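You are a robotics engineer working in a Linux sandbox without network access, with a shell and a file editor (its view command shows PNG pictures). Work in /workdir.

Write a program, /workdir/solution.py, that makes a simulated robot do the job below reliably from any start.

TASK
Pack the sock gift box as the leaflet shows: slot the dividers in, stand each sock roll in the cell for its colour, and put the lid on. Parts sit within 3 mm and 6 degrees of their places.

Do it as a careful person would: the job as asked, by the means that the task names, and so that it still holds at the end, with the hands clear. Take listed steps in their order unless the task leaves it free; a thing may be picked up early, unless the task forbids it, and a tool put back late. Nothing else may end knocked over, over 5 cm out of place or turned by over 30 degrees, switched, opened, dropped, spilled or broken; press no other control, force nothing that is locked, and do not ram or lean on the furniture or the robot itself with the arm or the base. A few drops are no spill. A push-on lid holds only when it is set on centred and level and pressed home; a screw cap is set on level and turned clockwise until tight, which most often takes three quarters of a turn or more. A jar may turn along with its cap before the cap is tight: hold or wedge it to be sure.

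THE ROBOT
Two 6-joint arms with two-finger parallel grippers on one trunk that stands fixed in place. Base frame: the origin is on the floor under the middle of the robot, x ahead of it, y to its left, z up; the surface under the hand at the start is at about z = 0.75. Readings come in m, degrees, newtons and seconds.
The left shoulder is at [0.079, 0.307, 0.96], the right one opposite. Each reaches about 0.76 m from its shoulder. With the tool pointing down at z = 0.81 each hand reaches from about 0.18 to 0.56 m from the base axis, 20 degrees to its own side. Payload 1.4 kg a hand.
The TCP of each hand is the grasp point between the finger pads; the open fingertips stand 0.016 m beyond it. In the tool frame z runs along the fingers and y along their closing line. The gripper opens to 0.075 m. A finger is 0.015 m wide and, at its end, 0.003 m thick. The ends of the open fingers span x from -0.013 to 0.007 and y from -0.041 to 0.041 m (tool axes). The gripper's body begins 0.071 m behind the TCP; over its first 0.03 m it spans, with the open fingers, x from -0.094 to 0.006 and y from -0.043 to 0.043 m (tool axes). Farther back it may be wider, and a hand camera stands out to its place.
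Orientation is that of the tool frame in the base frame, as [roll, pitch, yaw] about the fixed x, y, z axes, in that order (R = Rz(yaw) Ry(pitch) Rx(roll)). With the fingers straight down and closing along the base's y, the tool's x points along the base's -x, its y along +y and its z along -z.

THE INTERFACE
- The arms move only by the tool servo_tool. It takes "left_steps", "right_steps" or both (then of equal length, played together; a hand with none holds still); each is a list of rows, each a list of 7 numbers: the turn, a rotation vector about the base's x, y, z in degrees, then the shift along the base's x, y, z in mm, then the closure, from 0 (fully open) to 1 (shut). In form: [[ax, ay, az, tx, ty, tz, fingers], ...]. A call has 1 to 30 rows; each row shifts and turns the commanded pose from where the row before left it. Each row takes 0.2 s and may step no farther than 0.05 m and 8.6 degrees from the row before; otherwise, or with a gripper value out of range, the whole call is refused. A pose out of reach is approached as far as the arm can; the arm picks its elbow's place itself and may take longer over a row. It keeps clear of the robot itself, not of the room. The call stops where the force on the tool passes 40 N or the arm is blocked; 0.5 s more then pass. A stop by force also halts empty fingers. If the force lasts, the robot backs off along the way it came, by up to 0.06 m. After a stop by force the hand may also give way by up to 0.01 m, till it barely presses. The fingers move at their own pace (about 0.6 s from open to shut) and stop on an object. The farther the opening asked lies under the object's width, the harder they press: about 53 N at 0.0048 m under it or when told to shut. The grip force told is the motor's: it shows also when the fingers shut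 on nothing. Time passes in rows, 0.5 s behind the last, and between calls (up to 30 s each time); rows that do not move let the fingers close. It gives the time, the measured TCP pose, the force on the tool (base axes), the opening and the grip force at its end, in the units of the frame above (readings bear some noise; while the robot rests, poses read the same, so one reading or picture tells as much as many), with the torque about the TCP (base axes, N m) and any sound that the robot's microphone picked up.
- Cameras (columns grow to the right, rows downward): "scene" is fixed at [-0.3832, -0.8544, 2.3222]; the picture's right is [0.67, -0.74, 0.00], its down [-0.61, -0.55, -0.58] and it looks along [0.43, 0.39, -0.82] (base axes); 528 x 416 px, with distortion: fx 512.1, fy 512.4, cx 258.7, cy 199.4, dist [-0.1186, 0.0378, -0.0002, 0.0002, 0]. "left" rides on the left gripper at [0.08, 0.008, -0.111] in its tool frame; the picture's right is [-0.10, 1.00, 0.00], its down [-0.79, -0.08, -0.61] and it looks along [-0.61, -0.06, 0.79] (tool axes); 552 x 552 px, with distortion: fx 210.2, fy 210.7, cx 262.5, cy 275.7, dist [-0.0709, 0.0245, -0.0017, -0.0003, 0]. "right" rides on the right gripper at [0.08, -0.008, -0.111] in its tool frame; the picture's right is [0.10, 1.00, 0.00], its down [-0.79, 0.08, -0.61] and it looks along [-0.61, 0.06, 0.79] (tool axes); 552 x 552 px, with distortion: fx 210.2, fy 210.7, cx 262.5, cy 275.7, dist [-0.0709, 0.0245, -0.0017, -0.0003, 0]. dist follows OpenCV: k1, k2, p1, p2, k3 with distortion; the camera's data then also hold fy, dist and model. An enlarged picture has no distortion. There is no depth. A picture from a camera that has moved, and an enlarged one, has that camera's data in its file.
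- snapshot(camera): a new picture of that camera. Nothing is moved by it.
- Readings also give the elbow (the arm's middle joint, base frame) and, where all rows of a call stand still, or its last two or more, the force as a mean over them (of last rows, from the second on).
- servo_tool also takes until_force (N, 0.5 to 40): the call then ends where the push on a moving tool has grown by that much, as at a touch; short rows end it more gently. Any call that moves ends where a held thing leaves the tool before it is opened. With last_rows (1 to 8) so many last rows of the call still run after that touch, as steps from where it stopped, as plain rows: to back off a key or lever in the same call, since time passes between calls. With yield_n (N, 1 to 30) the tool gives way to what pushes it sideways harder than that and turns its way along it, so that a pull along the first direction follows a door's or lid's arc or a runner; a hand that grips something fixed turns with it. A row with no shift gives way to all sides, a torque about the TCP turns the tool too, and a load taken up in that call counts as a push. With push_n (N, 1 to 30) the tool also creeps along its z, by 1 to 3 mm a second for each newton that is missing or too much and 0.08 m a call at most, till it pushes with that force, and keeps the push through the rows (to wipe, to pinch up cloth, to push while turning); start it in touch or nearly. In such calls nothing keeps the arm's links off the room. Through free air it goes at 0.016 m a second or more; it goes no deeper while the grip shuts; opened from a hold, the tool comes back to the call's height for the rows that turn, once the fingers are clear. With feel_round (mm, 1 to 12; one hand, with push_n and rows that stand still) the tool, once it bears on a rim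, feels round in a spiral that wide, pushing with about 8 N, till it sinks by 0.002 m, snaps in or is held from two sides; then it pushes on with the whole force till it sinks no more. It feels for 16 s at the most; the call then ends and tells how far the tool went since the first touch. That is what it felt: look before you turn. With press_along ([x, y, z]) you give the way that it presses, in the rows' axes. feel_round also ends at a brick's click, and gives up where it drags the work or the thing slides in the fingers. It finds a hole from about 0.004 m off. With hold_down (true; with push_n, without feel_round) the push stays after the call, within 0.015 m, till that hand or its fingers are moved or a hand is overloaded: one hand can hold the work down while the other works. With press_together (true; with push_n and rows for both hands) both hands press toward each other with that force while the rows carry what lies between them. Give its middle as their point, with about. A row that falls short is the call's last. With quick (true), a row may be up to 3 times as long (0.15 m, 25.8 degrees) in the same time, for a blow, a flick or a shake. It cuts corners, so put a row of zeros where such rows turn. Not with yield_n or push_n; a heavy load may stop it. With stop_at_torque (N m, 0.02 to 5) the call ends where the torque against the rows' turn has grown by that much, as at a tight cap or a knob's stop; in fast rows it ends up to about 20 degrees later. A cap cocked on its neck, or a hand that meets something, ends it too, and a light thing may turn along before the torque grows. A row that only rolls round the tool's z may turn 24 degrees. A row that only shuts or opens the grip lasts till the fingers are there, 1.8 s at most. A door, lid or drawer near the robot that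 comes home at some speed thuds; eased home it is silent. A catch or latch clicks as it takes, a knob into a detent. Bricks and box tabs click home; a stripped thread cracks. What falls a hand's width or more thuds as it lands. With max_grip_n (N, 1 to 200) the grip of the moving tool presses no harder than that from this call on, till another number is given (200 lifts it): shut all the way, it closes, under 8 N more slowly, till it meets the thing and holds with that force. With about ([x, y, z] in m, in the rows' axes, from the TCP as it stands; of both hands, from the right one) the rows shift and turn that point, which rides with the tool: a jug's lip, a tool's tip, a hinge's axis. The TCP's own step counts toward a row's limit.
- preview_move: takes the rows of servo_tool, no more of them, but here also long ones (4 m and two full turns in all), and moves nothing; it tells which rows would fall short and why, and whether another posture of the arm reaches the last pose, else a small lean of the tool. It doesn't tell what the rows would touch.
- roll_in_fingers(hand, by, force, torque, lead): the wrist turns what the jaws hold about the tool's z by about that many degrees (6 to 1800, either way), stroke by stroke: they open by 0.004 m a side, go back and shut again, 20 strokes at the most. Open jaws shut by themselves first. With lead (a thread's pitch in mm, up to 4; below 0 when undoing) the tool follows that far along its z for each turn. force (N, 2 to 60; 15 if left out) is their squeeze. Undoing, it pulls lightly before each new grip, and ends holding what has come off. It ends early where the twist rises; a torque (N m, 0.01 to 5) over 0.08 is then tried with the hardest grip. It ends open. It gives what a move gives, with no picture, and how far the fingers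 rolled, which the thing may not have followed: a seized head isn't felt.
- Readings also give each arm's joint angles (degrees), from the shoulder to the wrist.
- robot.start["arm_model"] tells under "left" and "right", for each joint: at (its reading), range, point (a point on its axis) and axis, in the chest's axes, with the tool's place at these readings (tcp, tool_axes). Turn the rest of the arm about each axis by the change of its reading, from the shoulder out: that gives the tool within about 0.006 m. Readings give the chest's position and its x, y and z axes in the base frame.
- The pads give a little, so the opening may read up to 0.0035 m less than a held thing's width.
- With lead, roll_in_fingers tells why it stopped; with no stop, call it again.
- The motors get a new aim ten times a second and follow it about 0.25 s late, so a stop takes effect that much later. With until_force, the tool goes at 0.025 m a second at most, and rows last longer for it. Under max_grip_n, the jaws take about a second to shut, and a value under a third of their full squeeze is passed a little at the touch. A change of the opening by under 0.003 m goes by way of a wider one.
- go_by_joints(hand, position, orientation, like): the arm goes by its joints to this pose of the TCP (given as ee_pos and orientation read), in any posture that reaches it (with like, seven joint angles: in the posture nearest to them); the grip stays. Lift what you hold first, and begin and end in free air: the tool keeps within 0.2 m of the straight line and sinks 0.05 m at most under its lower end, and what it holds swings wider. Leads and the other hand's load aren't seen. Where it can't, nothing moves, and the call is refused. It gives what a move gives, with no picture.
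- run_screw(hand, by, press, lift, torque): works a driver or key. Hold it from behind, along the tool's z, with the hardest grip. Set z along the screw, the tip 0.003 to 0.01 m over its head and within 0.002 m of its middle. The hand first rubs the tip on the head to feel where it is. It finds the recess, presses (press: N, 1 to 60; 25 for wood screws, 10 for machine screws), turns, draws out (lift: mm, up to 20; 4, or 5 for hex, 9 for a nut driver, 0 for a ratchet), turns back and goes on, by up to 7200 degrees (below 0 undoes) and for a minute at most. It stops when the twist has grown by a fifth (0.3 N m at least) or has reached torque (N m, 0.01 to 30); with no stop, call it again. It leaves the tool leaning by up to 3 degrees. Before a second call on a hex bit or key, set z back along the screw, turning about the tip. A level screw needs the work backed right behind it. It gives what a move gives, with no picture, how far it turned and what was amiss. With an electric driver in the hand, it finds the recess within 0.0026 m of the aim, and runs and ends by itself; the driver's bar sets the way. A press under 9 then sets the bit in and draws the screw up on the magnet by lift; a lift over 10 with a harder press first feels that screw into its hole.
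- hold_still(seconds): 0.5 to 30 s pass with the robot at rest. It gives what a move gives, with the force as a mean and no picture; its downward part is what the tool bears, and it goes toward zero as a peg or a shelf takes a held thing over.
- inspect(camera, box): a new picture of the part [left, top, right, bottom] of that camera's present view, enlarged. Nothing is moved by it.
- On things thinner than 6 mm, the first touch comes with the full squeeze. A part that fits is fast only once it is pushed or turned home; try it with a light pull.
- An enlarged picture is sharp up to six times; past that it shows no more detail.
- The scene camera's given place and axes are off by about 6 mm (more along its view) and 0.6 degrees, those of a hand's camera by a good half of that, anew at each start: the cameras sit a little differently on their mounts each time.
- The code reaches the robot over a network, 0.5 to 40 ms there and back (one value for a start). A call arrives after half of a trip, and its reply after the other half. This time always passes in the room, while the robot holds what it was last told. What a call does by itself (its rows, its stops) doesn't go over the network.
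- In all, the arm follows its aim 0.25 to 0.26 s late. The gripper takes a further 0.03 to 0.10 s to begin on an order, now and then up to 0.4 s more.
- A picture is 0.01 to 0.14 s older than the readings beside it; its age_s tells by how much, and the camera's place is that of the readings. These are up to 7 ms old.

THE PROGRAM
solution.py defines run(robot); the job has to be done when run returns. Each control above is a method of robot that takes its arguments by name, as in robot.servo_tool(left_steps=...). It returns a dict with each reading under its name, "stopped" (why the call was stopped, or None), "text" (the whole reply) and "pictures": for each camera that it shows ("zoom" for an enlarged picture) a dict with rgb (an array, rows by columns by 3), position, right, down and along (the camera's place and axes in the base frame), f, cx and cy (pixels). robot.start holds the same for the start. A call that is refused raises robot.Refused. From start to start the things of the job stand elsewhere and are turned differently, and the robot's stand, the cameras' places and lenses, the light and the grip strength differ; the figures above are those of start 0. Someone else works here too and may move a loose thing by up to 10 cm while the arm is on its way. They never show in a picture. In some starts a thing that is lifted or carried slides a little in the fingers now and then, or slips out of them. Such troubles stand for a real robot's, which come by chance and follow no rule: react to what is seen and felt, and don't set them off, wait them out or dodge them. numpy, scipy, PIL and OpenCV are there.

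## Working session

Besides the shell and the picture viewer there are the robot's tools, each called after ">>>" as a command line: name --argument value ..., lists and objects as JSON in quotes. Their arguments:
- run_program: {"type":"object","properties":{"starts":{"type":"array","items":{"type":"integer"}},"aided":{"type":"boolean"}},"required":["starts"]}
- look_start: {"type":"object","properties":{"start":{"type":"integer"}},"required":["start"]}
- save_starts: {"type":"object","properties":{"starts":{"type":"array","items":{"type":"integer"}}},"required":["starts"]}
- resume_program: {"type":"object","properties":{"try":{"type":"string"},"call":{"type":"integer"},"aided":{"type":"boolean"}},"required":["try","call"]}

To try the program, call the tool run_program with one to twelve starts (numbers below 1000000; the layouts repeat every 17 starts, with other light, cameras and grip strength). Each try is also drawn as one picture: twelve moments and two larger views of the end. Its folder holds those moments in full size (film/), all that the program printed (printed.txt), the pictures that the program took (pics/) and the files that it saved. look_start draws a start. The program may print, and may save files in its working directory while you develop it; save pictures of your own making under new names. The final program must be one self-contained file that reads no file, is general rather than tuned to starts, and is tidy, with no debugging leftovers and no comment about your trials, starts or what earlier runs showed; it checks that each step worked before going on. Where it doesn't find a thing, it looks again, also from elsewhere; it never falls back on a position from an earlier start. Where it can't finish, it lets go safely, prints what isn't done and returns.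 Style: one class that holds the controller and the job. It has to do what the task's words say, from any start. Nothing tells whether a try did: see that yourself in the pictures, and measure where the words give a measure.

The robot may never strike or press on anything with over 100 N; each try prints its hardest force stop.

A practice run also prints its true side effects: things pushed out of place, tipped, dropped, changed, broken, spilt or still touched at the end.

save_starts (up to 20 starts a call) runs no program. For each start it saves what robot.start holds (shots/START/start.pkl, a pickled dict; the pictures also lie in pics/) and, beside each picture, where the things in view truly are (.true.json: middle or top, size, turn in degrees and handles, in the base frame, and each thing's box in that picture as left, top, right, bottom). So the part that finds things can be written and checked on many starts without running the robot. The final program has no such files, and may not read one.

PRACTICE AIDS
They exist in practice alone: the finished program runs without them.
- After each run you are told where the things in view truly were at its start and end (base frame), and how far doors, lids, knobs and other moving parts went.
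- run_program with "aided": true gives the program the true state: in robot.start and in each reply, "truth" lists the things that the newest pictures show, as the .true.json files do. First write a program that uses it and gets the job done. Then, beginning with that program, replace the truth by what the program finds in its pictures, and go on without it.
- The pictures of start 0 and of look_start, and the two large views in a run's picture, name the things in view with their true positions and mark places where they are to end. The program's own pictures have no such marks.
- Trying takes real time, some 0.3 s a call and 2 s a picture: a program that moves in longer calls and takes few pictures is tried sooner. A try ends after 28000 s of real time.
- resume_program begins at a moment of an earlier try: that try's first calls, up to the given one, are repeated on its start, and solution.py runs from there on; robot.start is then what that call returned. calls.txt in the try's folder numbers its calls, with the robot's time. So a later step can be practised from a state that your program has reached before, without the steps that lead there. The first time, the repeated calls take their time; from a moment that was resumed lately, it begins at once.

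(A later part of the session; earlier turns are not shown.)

```bash
cd /workdir/dev/src; cat 2a_divsight.py 2b_rollsight.py 3_motion.py
```

```text
def shade(view, image, pose, points):
    """The logarithm of the image at a part's points; NaN where they are out of sight."""
    pixels = project(view, carry(pose, points))
    return np.where(sample(view.usable, pixels, order=0), np.log(sample(image, pixels) + 10), np.nan)


def end_merits(view, image, size, pose, shifts):
    """For each shift along a divider, how plainly its evenly bright top ends where it should."""
    eye = eye_in(view, pose)
    ends = divider_ends(eye, size)
    spots = ends[:, :3] + shifts[:, None, None] * (1, 0, 0)
    outside, brink, inside = (np.array([shade(view, image, pose, spots + d * ends[:, 6:]) for d in depths])
                              for depths in ((-0.6, -1.4), (0.8, 1.6), np.arange(3, 14, 1.5)))
    lowest = np.fmin.reduce(inside)
    steps = (np.minimum(brink.min(axis=0), lowest) - outside.mean(axis=0)).clip(-0.3, None)
    uneven = (np.fmax.reduce(inside) - lowest - 0.08).clip(0, 0.3)
    steep = (eye[2] - DIVIDER_HEIGHT) / length(eye - ends[:, :3])
    weights = steep ** 2 * np.where(np.abs(ends[:, 0]) > size / 2 - 5, 0.5, 0.17)
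    return (0.35 * np.tanh(steps / 0.35) - uneven) * weights


def slide_divider(view, image, size, pose, span):
    """Slide a divider along its line to where the picture shows its bright top and its ends."""
    x = np.arange(-span - size / 2 - 24, span + size / 2 + 24, 0.5)
    middle, left, right = (shade(view, image, pose, np.outer(x, (1, 0, 0)) + (0, y, DIVIDER_HEIGHT))
                           for y in (0, 2.8, -2.8))
    ridge = np.nan_to_num(np.clip(middle - (left + right) / 2, 0, 0.16) / 0.08 - 1)
    shifts = np.arange(-span, span + 0.1, 0.25)
    beyond = np.abs(x - shifts[:, None]) - size / 2
    outside = (beyond > 4) & (beyond < 24)
    merit = ((beyond < 0) @ ridge - 3 * (outside @ ridge.clip(0))) * 0.5 / np.sqrt(size * SHORT)
    ends = end_merits(view, image, size, pose, shifts)
    merit += np.nansum(ends, axis=1)
    best = merit.argmax()
    return Record(size=size, pose=pose @ frame((shifts[best], 0, 0)), merit=merit[best],
                  whole=np.isfinite(ends[best, [1, -2]]).all())


def fit_held_divider(view, size, pose, spread):
    """A divider in the jaws: its line from its top's edges, its shift from its near end."""
    image = cv2.GaussianBlur(whiteness(view), (0, 0), 0.9)
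    line = fit(view, 2.2 * image, partial(divider_sides, size=size), pose, spread, (9, 6, 4, 3))
    shifts = np.arange(-16, 16.1, 0.25)
    merit = np.nansum(end_merits(view, image, size, line.pose, shifts), axis=1) - 0.006 * np.abs(shifts)
    return Record(pose=line.pose @ frame((shifts[merit.argmax()], 0, 0)), support=line.support, merit=merit.max())


def has_dark_side(view, image, pose):
    """Whether a bright line has a divider's darker face under it, as far as the eye can tell."""
    eye = eye_in(view, pose)
    top, high, low = (shade(view, image, pose, np.linspace((-70, 0, z), (70, 0, z), 40))
                      for z in (DIVIDER_HEIGHT, 26, 14))
    darker = top - np.maximum(high, low)
    return abs(eye[1]) < eye[2] / 6 or (darker > 0.2).sum() > 3 * (darker < 0.2).sum()


def spot_dividers(view, guess, span, turns, keep, least):
    """The dividers that stand within `span` of a guess."""
    image = whiteness(view)
    spread = (0.3, 4, 0.05, 0.02, 0.02, 2)
    model = partial(divider_edges, size=SHORT)
    candidates = []
    for _, start in search(view, image, model, guess, span, turns, 1.0, blur=0.9, keep=keep):
        line = fit(view, 1.6 * image, model, start, spread, (4, 3, 2))
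        for size in (LONG, SHORT) if line.support > 0.5 else ():
            pose = slide_divider(view, image, size, line.pose, 60).pose
            result = fit(view, 1.6 * image, partial(divider_edges, size=size), pose, spread, (3, 2))
            divider = slide_divider(view, image, size, result.pose, 4)
            if divider.merit > least and result.support > 0.6 and has_dark_side(view, image, divider.pose):
                candidates.append(divider)
    found = []
    for divider in sorted(candidates, key=lambda d: -d.merit):
        if all((np.abs(offset(other.pose, divider.pose)[:2]) > (150, 12)).any() for other in found):
            found.append(divider)
    return found


def tone(view):
    """An image in which a roll's line is dark and its band is bright, whatever its colour."""
    return 60 * np.log(view.rgb.mean(axis=2) + view.rgb.min(axis=2) + 20)


def spiral_match(flat, cell):
    """How well a roll's line matches at each place of a map; the phase is the roll's heading."""
    dark = cv2.GaussianBlur(flat, (0, 0), 1.5 / cell) - cv2.GaussianBlur(flat, (0, 0), 0.6 / cell)
    x, y = np.mgrid[-int(16 / cell):int(16 / cell) + 1, -int(16 / cell):int(16 / cell) + 1] * cell
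    radius = np.hypot(x, y)
    disc = ((radius > 1.5) & (radius < 16)) / (np.pi * (16 / cell) ** 2)
    phase = np.arctan2(y, x) - 2 * np.pi * (radius - SPIRAL_START) / SPIRAL_PITCH
    real, imaginary = (cv2.filter2D(dark, -1, disc * wave(phase)) for wave in (np.cos, np.sin))
    return (real + 1j * imaginary) * np.sqrt(2 / (cv2.filter2D(dark ** 2, -1, disc).clip(0) + 0.02))


def spiral_peaks(view, image, about, span):
    """Where a roll's line shows, for feet within `span` of a place and level with it: (score, pose) pairs."""
    grid = about + np.array(list(product(*[np.linspace(-span, span, 41)] * 2, (ROLL_HEIGHT,))))
    grid = grid[sample(view.usable, project(view, grid), order=0) > 0]
    if not len(grid):
        return []
    cell, centre = 0.7, (grid.max(axis=0) + grid.min(axis=0)) / 2
    half = ((np.ptp(grid, axis=0)[:2] / 2 + 18) / cell).astype(int)
    flat, usable = plan_view(view, image, centre, half, cell)
    match = spiral_match(flat, cell) * usable
    score = np.abs(match)
    return [(score[i, j], upright(centre + np.r_[((i, j) - half) * cell, -ROLL_HEIGHT], np.angle(match[i, j], True)))
            for i, j in np.argwhere((score > 0.42) & (score == maximum_filter(score, size=int(44 / cell))))]


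def colour_of(view, pose):
    """A roll's colour, taken where its rounded edge faces the eye and so has no sheen."""
    eye = eye_in(view, pose)
    outward, _ = round_about(np.arctan2(eye[1], eye[0]) + np.linspace(-1, 1, 40))
    pixels = project(view, carry(pose, outward * (ROLL_RADIUS - 3) + (0, 0, ROLL_HEIGHT - 2)))
    red, green, blue = np.log([np.median(sample(channel, pixels)) + 5 for channel in np.moveaxis(view.rgb, 2, 0)])
    return min(COLOURS, key=lambda name: length(np.subtract(COLOURS[name], (red - green, blue - green))))


def spot_rolls(view, about, span):
    """The upright rolls whose feet are within `span` of a place and about level with it."""
    image, eye, spread = tone(view), view.pose[:3, 3], (14, 14, 7, 2, 2, 10)
    step = max(0.1 * (eye[2] - about[2] - ROLL_HEIGHT), 3.0)
    levels = step * np.arange(-round(9 / step), round(9 / step) + 1)
    peaks = [peak for level in levels for peak in spiral_peaks(view, image, about + (0, 0, level), span)]
    rolls, untaken = [], view
    for _, guess in sorted(peaks, key=lambda peak: -peak[0]):
        ray = carry(guess, (0, 0, ROLL_HEIGHT)) - eye
        if not sample(untaken.usable, project(view, [eye + ray]), order=0):
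            continue
        top = fit(view, 2 * image, spiral_edges, guess, spread, (4, 3, 2))
        if top.support > 0.6:
            whole = max((fit(view, 2 * image, roll_edges, guess, spread, (5, 3, 2), frame(share * ray) @ top.pose)
                         for share in (0, 0.035, -0.035, 0.07, -0.07)), key=weight_of)
            rolls.append(Record(pose=whole.pose, colour=colour_of(view, whole.pose)))
            untaken = masked(untaken, [carry(whole.pose, roll_solid(ROLL_HEIGHT - 4))])
    return sorted(rolls, key=lambda roll: length(roll.pose[:2, 3] - about[:2]))


def spot_lid(view, guess, spread, span, turns):
    """The lid's pose in a view, within `span` of a guess; None if it isn't there."""
    image = blueness(view)
    starts = [guess] + [pose for _, pose in search(view, image, lid_edges, guess, span, turns, 2.0, 1.2, keep=3)]
    best = max((fit(view, image, lid_edges, start, spread, (12, 8, 6, 4, 3, 2)) for start in starts), key=weight_of)
    return best.pose if best.support > 0.65 and best.count > 50 else None


class GiftBoxPacker:
    """The controller of both arms and the packing job."""

    def __init__(self, robot):
        self.robot = robot
        self.state = robot.start
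        self.arms = {side: self.new_arm(side) for side in ("left", "right")}
        self.left, self.right = self.arms["left"], self.arms["right"]
        self.box = None
        # The doubt about the left and the right joints' errors and the box's x, y and heading.
        self.doubt = np.diag(np.square([2.0, 2.0, 2.0, 2.5, 2.0, 2.5] * 2 + [200, 200, 60]))
        self.dividers_in = []
        self.loose_dividers = []
        self.cells = [Record(colour=colour, place=upright((x * 1.005, y * 1.005, FLOOR)))
                      for row, x in zip(PATTERN, grid_lines(3)[::-1])
                      for colour, y in zip(row, grid_lines(4)[::-1])]
        self.rolls = []
        self.free_spots = []
        self.lid = None

    # ------------------------------------------------------------- the arms

    def new_arm(self, side):
        reading = self.reading(side)
        camera = self.camera_pose(self.robot.start["pictures"][side])
        return Record(side=side, command=reading, width=JAW, mount=inverse(reading) @ camera,
                      errors=np.zeros(6), sighted=False, load=None, taken_at=None)

    def reading(self, side):
        pose = frame(np.array(self.state[side + "_ee_pos"]) * 1000)
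        angles = self.state[side + "_orientation"]
        pose[:3, :3] = Rotation.from_euler("xyz", angles, degrees=True).as_matrix()
        return pose

    def opening(self, arm):
        return 1000 * self.state[arm.side + "_opening"]

    def tool(self, arm):
        """Where the tool truly is: its reading, corrected by the joints' learnt errors."""
        return self.with_errors(arm.side, self.reading(arm.side), arm.errors)

    @staticmethod
    def with_errors(side, pose, errors):
        joints = joint_angles(side, pose)
        return pose @ inverse(tool_pose(side, joints)) @ tool_pose(side, joints + errors)

    @staticmethod
    def slack(arm, *poses):
        """How far the joints stay from their limits, and the camera from the arm's base, in these poses."""
        joints = np.array([joint_angles(arm.side, pose) for pose in poses])
        read = joints - arm.errors
        folded = min(length((pose @ arm.mount)[:3, 3] - arm_base(arm.side)) for pose in poses)
        return min(np.delete(read - JOINT_LOW, 2, axis=1).min(), (JOINT_HIGH - read).min(),
                   min(stretch_left(arm.side, pose) for pose in poses) / 2.5, (folded - 98) / 3)

    def drive(self, arm, commands, stride=30.0, rest=1, **options):
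        """Pass through commanded poses in as few calls as can be. False if a call was stopped."""
        closure = float(np.clip(1 - arm.width / JAW, 0, 1))
        rows = []
        for command in commands:
            command = drawn_in(arm.side, command, 1.5)
            change = difference(arm.command, command)
            count = int(max(length(change[:3]) / stride, length(change[3:]) / 8.0)) + 1
            rows += [[*(np.roll(change, 3) / count).tolist(), closure]] * count
            arm.command = command
        rows += [[0.0] * 6 + [closure]] * rest
        for first in range(0, len(rows), 30):
            steps = {arm.side + "_steps": rows[first:first + 30]}
            self.state = self.robot.servo_tool(**steps, **options)
            if self.state["stopped"] or "out of reach" in self.state["text"]:
                arm.command = self.reading(arm.side)
                return False
        return True

    def play(self, arm, goals, **options):
        """Pass through true tool poses."""
        return self.drive(arm, [self.with_errors(arm.side, goal, -arm.errors) for goal in goals], **options)

    def nudge(self, arm, change, **options):
        return self.drive(arm, [moved(arm.command, np.asarray(change, float))], **options)

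    def steer(self, arm, miss, step):
        """One step against a miss. The command creeps on until it overcomes the joints' friction."""
        change = 0.8 * miss
        change[2] = np.clip(miss[2], -step, step)
        return self.nudge(arm, change, stride=12.0)

    def lift(self, arm, height, stride=10.0):
        """Rise straight up; the command leads by what the joints' friction takes."""
        lag = self.reading(arm.side)[2, 3] - arm.command[2, 3]
        return self.nudge(arm, (0, 0, height + lag + 4, 0, 0, 0), stride=stride)

    def bears(self, arm, force=3.0):
        """Whether the tool, or what it holds, rests on something."""
        lag = self.reading(arm.side)[2, 3] - arm.command[2, 3]
        return lag > 9 + 1.5 * force or lag > 2 and self.state[arm.side + "_force"][2] > force

    def settle(self, arm, goal, within=0.7, step=12.0):
        """Steer to a pose by the readings. False if the tool comes to bear on something first."""
        for _ in range(5 + int(abs(goal[2, 3] - self.tool(arm)[2, 3]) / step)):
            miss = difference(self.tool(arm), goal)
            if max(length(miss[:2]), abs(miss[2]) / 2, length(miss[3:])) < within:
                break
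            if not self.steer(arm, miss, step) or self.bears(arm):
                return False
        return True

    def lower(self, arm, goal):
        """Go straight down to a pose, and on until the tool stalls. How far above the pose that is."""
        stall, miss = 0.0, difference(self.tool(arm), goal)
        for _ in range(40):
            if stall > 4.5 or miss[2] > 8 or self.bears(arm):
                break
            self.steer(arm, np.r_[miss[:2], -3.5, miss[3:]], 3.5)
            before, miss = miss, difference(self.tool(arm), goal)
            stall = max(0.0, stall + 3.1 - (miss[2] - before[2]))
        return -miss[2]

    def wiggle(self, arm, radius):
        """Circle, so that what has caught on a chamfer slides down it. How far the tool sank."""
        before = self.tool(arm)[2, 3]
        angles = np.radians(np.arange(0, 900, 60))
        circle = radius * np.c_[round_about(angles)[0], np.outer(np.sin(1.5 * angles), (0, 0, 0.3))]
        self.drive(arm, [*(moved(arm.command, change) for change in circle), arm.command])
        return before - self.tool(arm)[2, 3]

    def slide_home(self, arm, goal):
        """Lower the held part to a tool pose, easing it over what it catches on. True once it is there."""
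        height = self.lower(arm, goal)
        while height > 6:
            self.note("caught", height)
            if self.wiggle(arm, 2.5) < 3.5 and self.wiggle(arm, 4) < 2.5:
                return False
            eased = self.tool(arm)[2, 3] - goal[2, 3]
            height = self.lower(arm, goal)
            self.note("eased", eased, height)
            if height > max(6, eased - 4):
                return False
        self.note("home", height)
        return True

    def press(self, arm, force):
        """Lean straight down on what the tool rests on: each soft joint is wound up by its share."""
        rest = self.reading(arm.side)
        levers = np.degrees([self.with_errors(arm.side, rest, unit)[2, 3] - rest[2, 3] for unit in np.eye(6)])
        self.drive(arm, [self.with_errors(arm.side, rest, -force * levers * JOINT_GIVE)], stride=8.0)
        self.note("pressed", difference(rest, self.reading(arm.side)), self.state[arm.side + "_force"])
        self.drive(arm, [self.reading(arm.side)], stride=12.0)

    def within_reach(self, arm, pose):
        """The pose, with the tool leaned outward or inward as far as the arm's joints ask."""
        outward = upright((0, 0, 0), bearing(arm.side, pose[:, 3]))[:3, :3] @ (0, -1, 0)
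        for lean in sorted(range(-30, 31, 2), key=abs):
            leaned = moved(pose, np.r_[0, 0, 0, lean * outward])
            if self.slack(arm, leaned) > 4:
                return leaned
        return pose

    def swing_path(self, arm, goal, height):
        """A way that rises to `height` above the table and swings about the arm's base to over the goal."""
        ends = [raised(pose, max(0.0, TABLE + height - pose[2, 3])) for pose in (self.tool(arm), goal)]
        swings = [bearing(arm.side, pose[:, 3]) for pose in ends]
        outward = [inverse(upright(arm_base(arm.side), swing)) @ pose for swing, pose in zip(swings, ends)]
        leans = [inverse(upright(pose[:3, 3], heading_of(pose))) @ pose for pose in outward]
        first, last = (np.r_[swing, pose[:3, 3], heading_of(pose)] for swing, pose in zip(swings, outward))
        change = difference(*ends)
        count = int(max(length(change[:3]) / 38, length(change[3:]) / 7.5, abs(last[4] - first[4]) / 12)) + 1
        path = []
        for share in np.arange(count + 1) / count:
            swing, *at, heading = first + share * (last - first)
            path.append(upright(arm_base(arm.side), swing) @ upright(at, heading)
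                        @ moved(leans[0], share * difference(*leans)))
        return [self.within_reach(arm, pose) for pose in path]

    def travel(self, arm, goal, height=CARRY):
        for _ in range(3):
            rest = 2 if stretch_left(arm.side, goal) > 40 else 5
            arrived = self.play(arm, [*self.swing_path(arm, goal, height), goal], stride=46.0, rest=rest)
            arm.command[2, 3] = max(arm.command[2, 3], self.reading(arm.side)[2, 3] - 5)
            if arrived or length(difference(self.tool(arm), goal)) < 20:
                return
            height += 30 * bool(self.state["stopped"])
            goal = self.within_reach(arm, goal)
        raise RuntimeError(f"the {arm.side} arm can't get to where it has to")

    def set_jaws(self, arm, width, force=200):
        rest = 1 + int(abs(width - self.opening(arm)) / 25) + 4 * (width == 0)
        arm.width = width
        self.drive(arm, [], rest=rest, max_grip_n=force)

    def grasp(self, arm, widths, force):
        """Shut the jaws on a part and lift it a little. Whether they hold something of these widths."""
        arm.taken_at, wide = self.tool(arm), arm.width
        self.set_jaws(arm, widths[1] + 2)
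        self.set_jaws(arm, 0, force)
        if not widths[0] < self.opening(arm) < widths[1]:
            self.set_jaws(arm, wide)
        self.lift(arm, 22, stride=8.0)
        return widths[0] < self.opening(arm) < widths[1]

    def let_go(self, arm, width, rise):
        """Ease the push, open the jaws and rise."""
        self.drive(arm, [self.reading(arm.side)], rest=0)
        self.set_jaws(arm, width)
        arm.load = None
        self.lift(arm, rise)

    def lookout(self, arm, x, y, height, tilt=0.0, heading=None):
        """The nearest reachable pose to one with the tool over (x, y)."""
        at = np.array([x, y, TABLE + height])
        heading = bearing(arm.side, at) if heading is None else heading
        outward = upright(at, bearing(arm.side, at))
        for shift, lean in sorted(product(range(-300, 151, 10), range(0, 41, 4)),
                                  key=lambda choice: abs(choice[0]) + 2.5 * abs(choice[1] - tilt)):
            pose = hand_frame(carry(outward, (shift, 0, 0)), heading, lean)
            if self.slack(arm, pose) > 6:
                break
        return pose

    def park(self, arm):
        """Move an arm out to its own side, clear of the other arm and the work."""
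        at = (250, 1.7 * arm_base(arm.side)[1], TABLE + 200)
        if length(self.tool(arm)[:3, 3] - at) > 30:
            self.travel(arm, hand_frame(at, 0, 0))
```

```bash
cd /workdir/dev/src; cat 4_sight.py 5_div.py
```

```text
    # ----------------------------------------------------------- the cameras

    @staticmethod
    def camera_pose(picture):
        pose = frame(np.array(picture["position"]) * 1000)
        axes = np.array([picture["right"], picture["down"], picture["along"]]).T
        pose[:3, :3] = Rotation.from_matrix(axes).as_matrix()
        return pose

    def look(self, arm, points, margin=18):
        """An enlarged picture around these points, by an arm's camera or (None) the scene camera."""
        camera = arm.side if arm else "scene"
        lens = self.robot.start["pictures"][camera]
        pose = self.tool(arm) @ arm.mount if arm else self.camera_pose(lens)
        seen = carry(inverse(pose), points)
        flat = np.clip(seen[:, :2] / np.maximum(seen[:, 2:], 10), -1.6, 1.6)
        square = (flat ** 2).sum(axis=1, keepdims=True)
        k1, k2 = lens.get("dist", (0, 0))[:2]
        pixels = flat * (1 + k1 * square + k2 * square ** 2) * lens["f"] + (lens["cx"], lens["cy"])
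        size = np.array(lens["rgb"].shape[1::-1])
        low = np.clip(pixels.min(axis=0) - margin, 0, size - 60)
        high = np.clip(pixels.max(axis=0) + margin, low + 60, size)
        reply = self.robot.inspect(camera=camera, box=[int(v) for v in (*low, *high)])
        picture = reply["pictures"]["zoom"]
        rgb = cv2.GaussianBlur(np.asarray(picture["rgb"], np.float32), (0, 0), 0.6)
        usable = np.zeros(rgb.shape[:2], np.uint8)
        usable[3:-3, 3:-3] = 1
        view = Record(rgb=rgb, usable=usable, pose=pose, focal=picture["f"],
                      centre=np.array([picture["cx"], picture["cy"]]))
        if arm:
            view = masked(view, [carry(self.tool(arm), part) for part in self.hand_solids(arm)])
        return view

    def hand_solids(self, arm):
        """The fingers and the gripper's body, a little enlarged, in the tool's frame."""
        half = self.opening(arm) / 2
        sections = (((9, -5, 18, 5), (9, -35, -12, 9)), ((9, -35, -12, 9), (9, -96, -52, 28)))
        solids = [[(x, s * (half + y), z) for front, back, z, thick in section
                   for x in (front, back) for y in (-1.5, thick)]
                  for section in sections for s in (-1, 1)]
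        return solids + [list(product((9, -96), (-half - 40, half + 40), (-52, -140)))]

    def calibrate_mount(self, arm):
        """Find where the camera sits on the hand from the open fingers in its picture."""
        self.set_jaws(arm, JAW)
        tool = self.tool(arm)
        model = partial(finger_edges, opening=self.opening(arm))
        view = self.look(arm, carry(tool, model(None)[:, :3]), margin=14)
        view.usable[3:-3, 3:-3] = 1
        image = 60 * np.log(view.rgb.max(axis=2).clip(0, 120) + 20)
        _, normal, _ = trace(view, tool, model(None))
        shifts = np.array(list(product(np.arange(-12.0, 12.1), repeat=3)))
        pixels = project(view, carry(tool, model(None)[:, :3] + shifts[:, None]))
        contrast = sample(image, pixels + 2.5 * normal) - sample(image, pixels - 2.5 * normal)
        start = tool @ frame(shifts[contrast.clip(0, 30).sum(axis=1).argmax()])
        fingers = fit(view, image, model, tool, (4, 4, 4, 0.2, 0.2, 0.2), (5, 3, 2.5), start=start)
        if fingers.support < 0.75:
            return False
        arm.mount = inverse(fingers.pose) @ view.pose
        return True

    def watch(self, arm, x, y, distance=300.0):
        """Take the camera to where it has a place on the table in clear view beside the fingers."""
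        self.make_way(arm)
        for tilt in range(5, 61, 5):
            aim = hand_frame((x, y, TABLE + 30), bearing(arm.side, (x, y)) / 2, tilt)
            pose = aim @ frame((0.16 * distance - 80, 0, 111 - distance))
            if self.slack(arm, pose) > 6:
                break
        arm.width = 0
        self.travel(arm, pose)

    def surveys(self, arm, about, closely=False):
        """Views of an arm's half of the table from one place after another, the nearest to `about` first."""
        side = np.sign(arm_base(arm.side)[1])
        stops = sorted(product((450, 600, 300), side * np.array([420, 130])),
                       key=lambda stop: length(np.subtract(stop, about[:2])))
        parts = list(product(((-85, 8), (-8, 85)), ((-125, -37), (-53, 35)))) if closely else [((-85, 85), (-125, 35))]
        for distance, (x, y) in product((310, 240), stops):
            self.watch(arm, x, y, distance)
            for across, down in parts:
                yield self.look(arm, carry(self.tool(arm) @ arm.mount, np.c_[across, down, (100, 100)]), 0)

    def make_way(self, arm):
        self.park(self.left if arm is self.right else self.right)

    # --------------------------------------------------------------- the box

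    def fit_box(self, view, start, spread, reaches=(6, 4, 3, 2)):
        """Fit the box, with what is in it, to a view."""
        tops = [carry(start @ roll.cell.place, roll_solid(RIM - FLOOR - 2, 3.0))
                for roll in self.rolls if roll.cell]
        model = partial(box_edges, dividers=self.dividers_in)
        return fit(masked(view, tops), white_on_blue(view), model, start, spread, reaches)

    def spot_box(self, view, guess, spread, span, turns):
        """The box's fit in a view, within `span` of a guess; None if it isn't there."""
        image = white_on_blue(view)
        if span > 20:
            starts = [fit(view, image, box_outline, pose, spread, (16, 12, 8, 5)).pose for _, pose in
                      search(view, image, box_outline, guess, span, turns, 3.0, blur=1.3, keep=4)]
        else:
            model = partial(box_edges, dividers=self.dividers_in)
            starts = [guess, self.fit_box(view, guess, spread, (16, 12, 8)).pose,
                      search(view, image, model, guess, span, turns, 1.0, blur=1.2)[0][1]]
        best = max((self.fit_box(view, start, spread) for start in starts), key=weight_of)
        for _ in range(3):
            if best.support < 0.93:
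                best = max(best, *(self.fit_box(view, best.pose @ frame(s * 4 * unit), spread, (9, 6, 4, 3, 2))
                                   for unit, s in product(np.eye(3), (-1, 1))), key=weight_of)
        self.note("box", offset(guess, best.pose), best.support, best.count, best.doubt)
        needed = 24 if length(offset(guess, best.pose)) < 7 else 55
        return best if best.support > 0.6 and best.count > needed else None

    def look_at_box(self, arm, box, beyond):
        view = self.look(arm, carry(box, block(np.add(BOX_RIM, beyond), SHOULDER, RIM)), margin=10)
        return masked(view, [carry(self.tool(arm), arm.load)] if arm.load is not None else [])

    def sight_box(self, arm):
        """Look at the box from where the hand is. Its pose as this arm has to aim for it, or None."""
        spread = (8, 8, 4, 1.5, 1.5, 3) if arm.sighted else (15, 15, 10, 4, 4, 5)
        for span, turns in ((12, (-2, 0, 2)), (130, range(-32, 33, 4)))[not arm.sighted:]:
            found = self.spot_box(self.look_at_box(arm, self.box, span / 2), self.box, spread, span, turns)
            if found is not None:
                seen = inverse(self.tool(arm)) @ found.pose
                self.learn(arm, found.pose, found.doubt)
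                return self.tool(arm) @ seen
        return None

    def track_box(self, arm, box):
        """The box's pose after a small step of the hand; None if it has been moved meanwhile."""
        found = self.spot_box(self.look_at_box(arm, box, 4), box, (4, 4, 3, 1, 1, 1.5), 6, (0,))
        return None if found is None or length(offset(box, found.pose)[:2]) > 6 else found.pose

    def learn(self, arm, seen, blur):
        """Update the joints' errors and the box's place: the box stands level on the table."""
        joints = joint_angles(arm.side, self.tool(arm))
        grasp = inverse(tool_pose(arm.side, joints)) @ seen
        first = 0 if arm is self.left else 6
        slopes = np.zeros((6, 15))
        slopes[(0, 1, 5), (12, 13, 14)] = -1
        for k, unit in enumerate(np.eye(6)):
            slopes[:, first + k] = difference(seen, tool_pose(arm.side, joints + 0.1 * unit) @ grasp) / 0.1
        miss = difference(seen, self.box)
        strayed = length(miss[:2]) + 2 * abs(miss[5]) > (10 if arm.sighted else 60)
        doubt = self.doubt + np.diag(np.square([0.06] * 12 + ([200, 200, 60] if strayed else [1, 1, 0.4])))
        noise = np.diag(np.square((2, 2, 1.5, 0.4, 0.4, 0.7)) + np.square(blur))
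        gain = doubt @ slopes.T @ np.linalg.inv(slopes @ doubt @ slopes.T + noise)
        left, right, (x, y, turn) = np.split(gain @ miss, (6, 12))
        self.left.errors, self.right.errors = self.left.errors + left, self.right.errors + right
        self.box = moved(self.box, np.array([x, y, 0, 0, 0, turn]))
        self.doubt = doubt - gain @ slopes @ doubt
        arm.sighted = True

    def view_box(self, arm, height=CARRY + 10, back=0.0, turn=0.0, tilt=8.0):
        """Go over the box and look at it; if it isn't there, search the table for it."""
        self.make_way(arm)
        for _ in range(3):
            ahead = bearing(arm.side, self.box[:, 3])
            x, y, _ = carry(upright(self.box[:3, 3], ahead), (-back, 0, 0))
            self.travel(arm, self.lookout(arm, x, y, height, tilt, ahead + turn))
            box = self.sight_box(arm)
            if box is not None:
                return box
            if arm.load is None:
                self.find_box()
            height += 25
        raise RuntimeError("the box can't be seen")

    def find_box(self):
        known = self.box is not None
        for view in self.surveys(self.right, self.box[:, 3] if known else (450, 0)):
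            guess = upright((450, np.clip(view.pose[1, 3], -200, 200), TABLE),
                            heading_of(self.box) if known else 0)
            found = self.spot_box(view, guess, (15, 15, 10, 4, 4, 5), 330, range(-88, 89, 4))
            if found is not None:
                self.box = upright((*found.pose[:2, 3], TABLE), heading_of(found.pose))
                self.doubt[12:, 12:] += np.diag(np.square((200, 200, 60)))
                return
        raise RuntimeError("the box wasn't found")

    def calibrate(self, arm):
        """Learn an arm's camera mount and joint errors from several views of the box."""
        self.make_way(arm)
        ahead = bearing(arm.side, self.box[:, 3])
        for back, aside in ((50, 0), (90, 30), (10, -30), (130, 0), (60, 150)):
            x, y, _ = carry(upright(self.box[:3, 3], ahead), (-back, aside, 0))
            self.travel(arm, self.lookout(arm, x, y, 110), 110)
            if self.calibrate_mount(arm):
                break
        else:
            raise RuntimeError(f"the {arm.side} camera can't make out its fingers")
        for stand in ((260, 0, 0, 5), (150, 120, 0, 35), (CARRY, -40, 45, 5)):
            self.view_box(arm, *stand)

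    def reach_box(self, arm, aim, height):
        """Travel to a tool pose given in the box's frame, until the box is found where it was expected."""
        for _ in range(6):
            self.travel(arm, self.box @ aim, height)
            box = self.sight_box(arm)
            if box is None:
                self.view_box(arm)
            elif length(offset(box @ aim, self.tool(arm))) < 14:
                return box
        raise RuntimeError("the box doesn't stay in its place")

    def guide(self, arm, box, aim, lined_up, step, track=None):
        """Steer to a tool pose given in the box's frame, with a picture after each step.

        Ends when `lined_up` is content with the miss, told in the box's axes, or when
        the tool bears on something. Gives the box's pose, or None if the box got away.
        """
        for _ in range(14):
            miss = difference(inverse(box) @ self.tool(arm), aim)
            self.note("guide", miss)
            if lined_up(miss) or self.bears(arm):
                break
            self.steer(arm, difference(self.tool(arm), raised(box @ aim, -np.clip(miss[2], 0, 2.5))), step)
            box = (track or self.track_box)(arm, box)
            if box is None:
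                break
        return box

    # ---------------------------------------------------------- the dividers

    def dividers_to_try(self, size):
        """The standing dividers of a size: those already seen, then those of one new view after another."""
        views = self.surveys(self.right, self.box[:2, 3] - (0, 300))
        while True:
            for divider in sorted(self.loose_dividers, key=lambda d: -d.merit - d.whole):
                if divider.size == size:
                    self.loose_dividers = [d for d in self.loose_dividers if d is not divider]
                    yield divider
            view = next(views, None)
            if view is None:
                return
            view = masked(view, [carry(self.box, block(BOX_OUTER, 0, RIM))])
            self.loose_dividers = spot_dividers(view, upright((450, -380, TRAY), 90), (270, 330),
                                                np.arange(-30, 31, 1.0), 30, 0.8)
            self.note("dividers", *[(d.size, d.pose[:2, 3], round(d.merit, 2), d.whole) for d in self.loose_dividers])

    def plan_divider(self, arm, divider, place):
        """The grip, and the ways round for taking and placing, that suit the arm best."""
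        shift = -7.0 if divider.size == SHORT else -20.0
        plans = []
        for tilt, take, lean, put in product(range(5, 36, 5), (0, 180), (0, 2, -2, 4, -4, 7, -7), (0, 180)):
            grip = hand_frame((shift, 0, DIVIDER_HEIGHT - 3 - 0.15 * tilt), 0, tilt)
            source = divider.pose @ upright((0, 0, 0), take)
            target = place @ upright((0, 0, 0), put)
            leaned = moved(grip, np.array([0, 0, 0, lean, 0, 0]))
            slack = self.slack(arm, source @ leaned, raised(source @ leaned, 40),
                               self.box @ target @ grip, raised(self.box @ target @ grip, 55))
            merit = min(slack, 7) + 0.02 * slack - 0.08 * abs(tilt - 10) - 0.4 * abs(lean)
            plans.append(Record(merit=merit, slack=slack, size=divider.size, grip=leaned,
                                held=inverse(grip), source=source, place=target))
        return max(plans, key=lambda plan: plan.merit)

    def take_divider(self, arm, plan):
        """Line the jaws up over a standing divider, grip it and lift it. Its pose in the hand, or None."""
        pose = plan.source
        arm.width = 30
        self.travel(arm, raised(pose @ plan.grip, 40), 100)
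        for attempt in range(6):
            view = self.look(arm, carry(pose, block((plan.size / 2 + 30, 20), 30, DIVIDER_HEIGHT)), 8)
            found = spot_dividers(view, pose, 16, np.arange(-4, 4.1, 0.5), 2, 0.55)
            self.note("hover", *[(d.size, offset(pose, d.pose), round(d.merit, 2)) for d in found])
            if not found or found[0].size != plan.size:
                return None
            still = length(offset(pose, found[0].pose)[:2]) < 3
            pose = found[0].pose
            if attempt and still:
                break
            self.settle(arm, raised(pose @ plan.grip, 27), 1.5)
        if not self.settle(arm, pose @ plan.grip):
            return None
        along, _, up, _, pitch, _ = offset(inverse(plan.grip), inverse(self.tool(arm)) @ pose)
        if not self.grasp(arm, (0.8, 5), 200):
            return None
        held = plan.held @ frame((along, 0, up), (0, pitch, 0))
        return self.held_divider(arm, plan.size, held, (0.1, 0.4, 0.1, 0.05, 0.1, 0.5), 0)

    def held_divider(self, arm, size, held, spread=(0.1, 0.04, 3, 0.05, 5, 0.04), beyond=2.2):
        """The divider's pose in the hand, measured anew if it has slid by more than `beyond`."""
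        tool = self.tool(arm)
        view = self.look(arm, carry(tool @ held, block((size / 4 + 12, 12), 0, DIVIDER_HEIGHT) - (size / 4, 0, 0)))
        found = fit_held_divider(view, size, tool @ held, spread)
        self.note("held", offset(tool @ held, found.pose), found.support, found.merit)
        if found.support > 0.4 and np.abs(offset(tool @ held, found.pose)).max() > beyond:
            held = inverse(tool) @ found.pose
        arm.load = carry(held, block((size / 2 + 2, 3.5), -2, DIVIDER_HEIGHT + 1))
        return held

    def insert_divider(self, arm, size, held, place):
        """Bring the held divider over its grooves and slide it down them. False if it was lost."""
        clear = RIM - FLOOR

        def lined_up(miss):
            along, across, _ = miss[:3] @ place[:3, :3]
            at_ends = abs(across) + abs(np.radians(miss[5])) * size / 2
            return at_ends < 1.0 and abs(along) < 1.0 and length(miss[3:5]) < 1.0 and miss[2] > -3

        for along, across in PROBES:
            box = self.reach_box(arm, raised(place, clear + 18) @ inverse(held), 100)
            if self.opening(arm) < 0.8:
                return False
            held = self.held_divider(arm, size, held)
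            aim = place @ frame((along, across, 0)) @ inverse(held)
            box = self.guide(arm, box, raised(aim, clear + 4), lined_up, 8.0)
            if box is not None:
                if self.slide_home(arm, box @ aim):
                    return True
                held = self.held_divider(arm, size, held)
                self.play(arm, [raised(box @ place, clear + 6) @ inverse(held)], stride=5.0)
                self.wiggle(arm, 2.5)
            self.lift(arm, 20)
        raise RuntimeError("a divider would not go into its grooves")

    def check_divider(self, arm, size, place):
        """How far each end of a slotted divider stands above its place; None if it isn't in its grooves.

        A doubtful view from one side is averaged with one from the other.
        """
        tool, views = self.tool(arm), []
        sides = [moved(raised(tool, 25), np.r_[s * 85 * tool[:3, 1], 0, 0, 0]) for s in (-1, 1)]
        for side in sorted(sides, key=lambda pose: length(pose[:2, 3] - self.box[:2, 3]) / 50
                           - min(self.slack(arm, pose), 8)):
            self.travel(arm, self.lookout(arm, *side[:2, 3], side[2, 3] - TABLE, 180 - lean_of(side),
                                          heading_of(side)), 100)
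            box = self.sight_box(arm)
            box = self.view_box(arm) if box is None else box
            view = self.look(arm, carry(box @ place, block((size / 2, 10), 20, DIVIDER_HEIGHT + 10)))
            found = fit(view, whiteness(view), partial(divider_edges, size=size), box @ place,
                        (0.5, 0.2, 4, 0.05, 2, 0.1), (6, 4, 2))
            self.note("seated", offset(box @ place, found.pose), found.support, found.count)
            if found.support > 0.35:
                views.append(carry(inverse(box @ place) @ found.pose, [(-size / 2, 0, 0), (size / 2, 0, 0)])[:, 2])
                if views[0].max() < 2:
                    break
        return np.mean(views, axis=0) if views else None

    def push_down(self, arm, spot, force):
        """Press on a spot, given as a pose in the box's frame, with the shut fingertips."""
        aims = [spot @ upright((0, 0, 0), turn) @ top_grip(tilt, 0)
                for tilt in (0, 10, 20, 30) for turn in (90, -90, 45, -45, 135, -135)]
        aim = max(aims, key=lambda pose: min(self.slack(arm, self.box @ pose, raised(self.box @ pose, 40)), 6))
        arm.width = 0
        self.travel(arm, raised(self.box @ aim, 25))
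        self.settle(arm, raised(self.box @ aim, 8))
        self.lower(arm, self.box @ aim)
        self.press(arm, force)
        self.lift(arm, 45)

    def seat_divider(self, arm, size, place):
        """See that a divider is down in its grooves, and press an end home that isn't."""
        for _ in range(4):
            ends = self.check_divider(arm, size, place)
            if ends is None:
                break
            if ends.max() < 2.5:
                return
            along = (size / 2 - 27) * (1 if ends[1] > ends[0] else -1)
            self.push_down(arm, place @ frame((along, 0, DIVIDER_HEIGHT + ends.max() / 2)), 8)
        raise RuntimeError("a divider doesn't sit in its grooves")

    def slot_divider(self, size, axis, line):
        arm = self.right
        place = upright((0, line, FLOOR)) if axis == 0 else upright((line, 0, FLOOR), 90)
        for divider in islice(self.dividers_to_try(size), 14):
            plan = self.plan_divider(arm, divider, place)
            self.note("plan", plan.slack, 180 - lean_of(plan.grip), heading_of(plan.source), heading_of(plan.place))
            held = self.take_divider(arm, plan) if plan.slack > 1 else None
            if held is not None and self.insert_divider(arm, size, held, plan.place):
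                self.let_go(arm, 24, 35)
                self.seat_divider(arm, size, plan.place)
                self.dividers_in.append((axis, line))
                return
            arm.load = None
        raise RuntimeError("no standing divider of the needed length could be taken")
```

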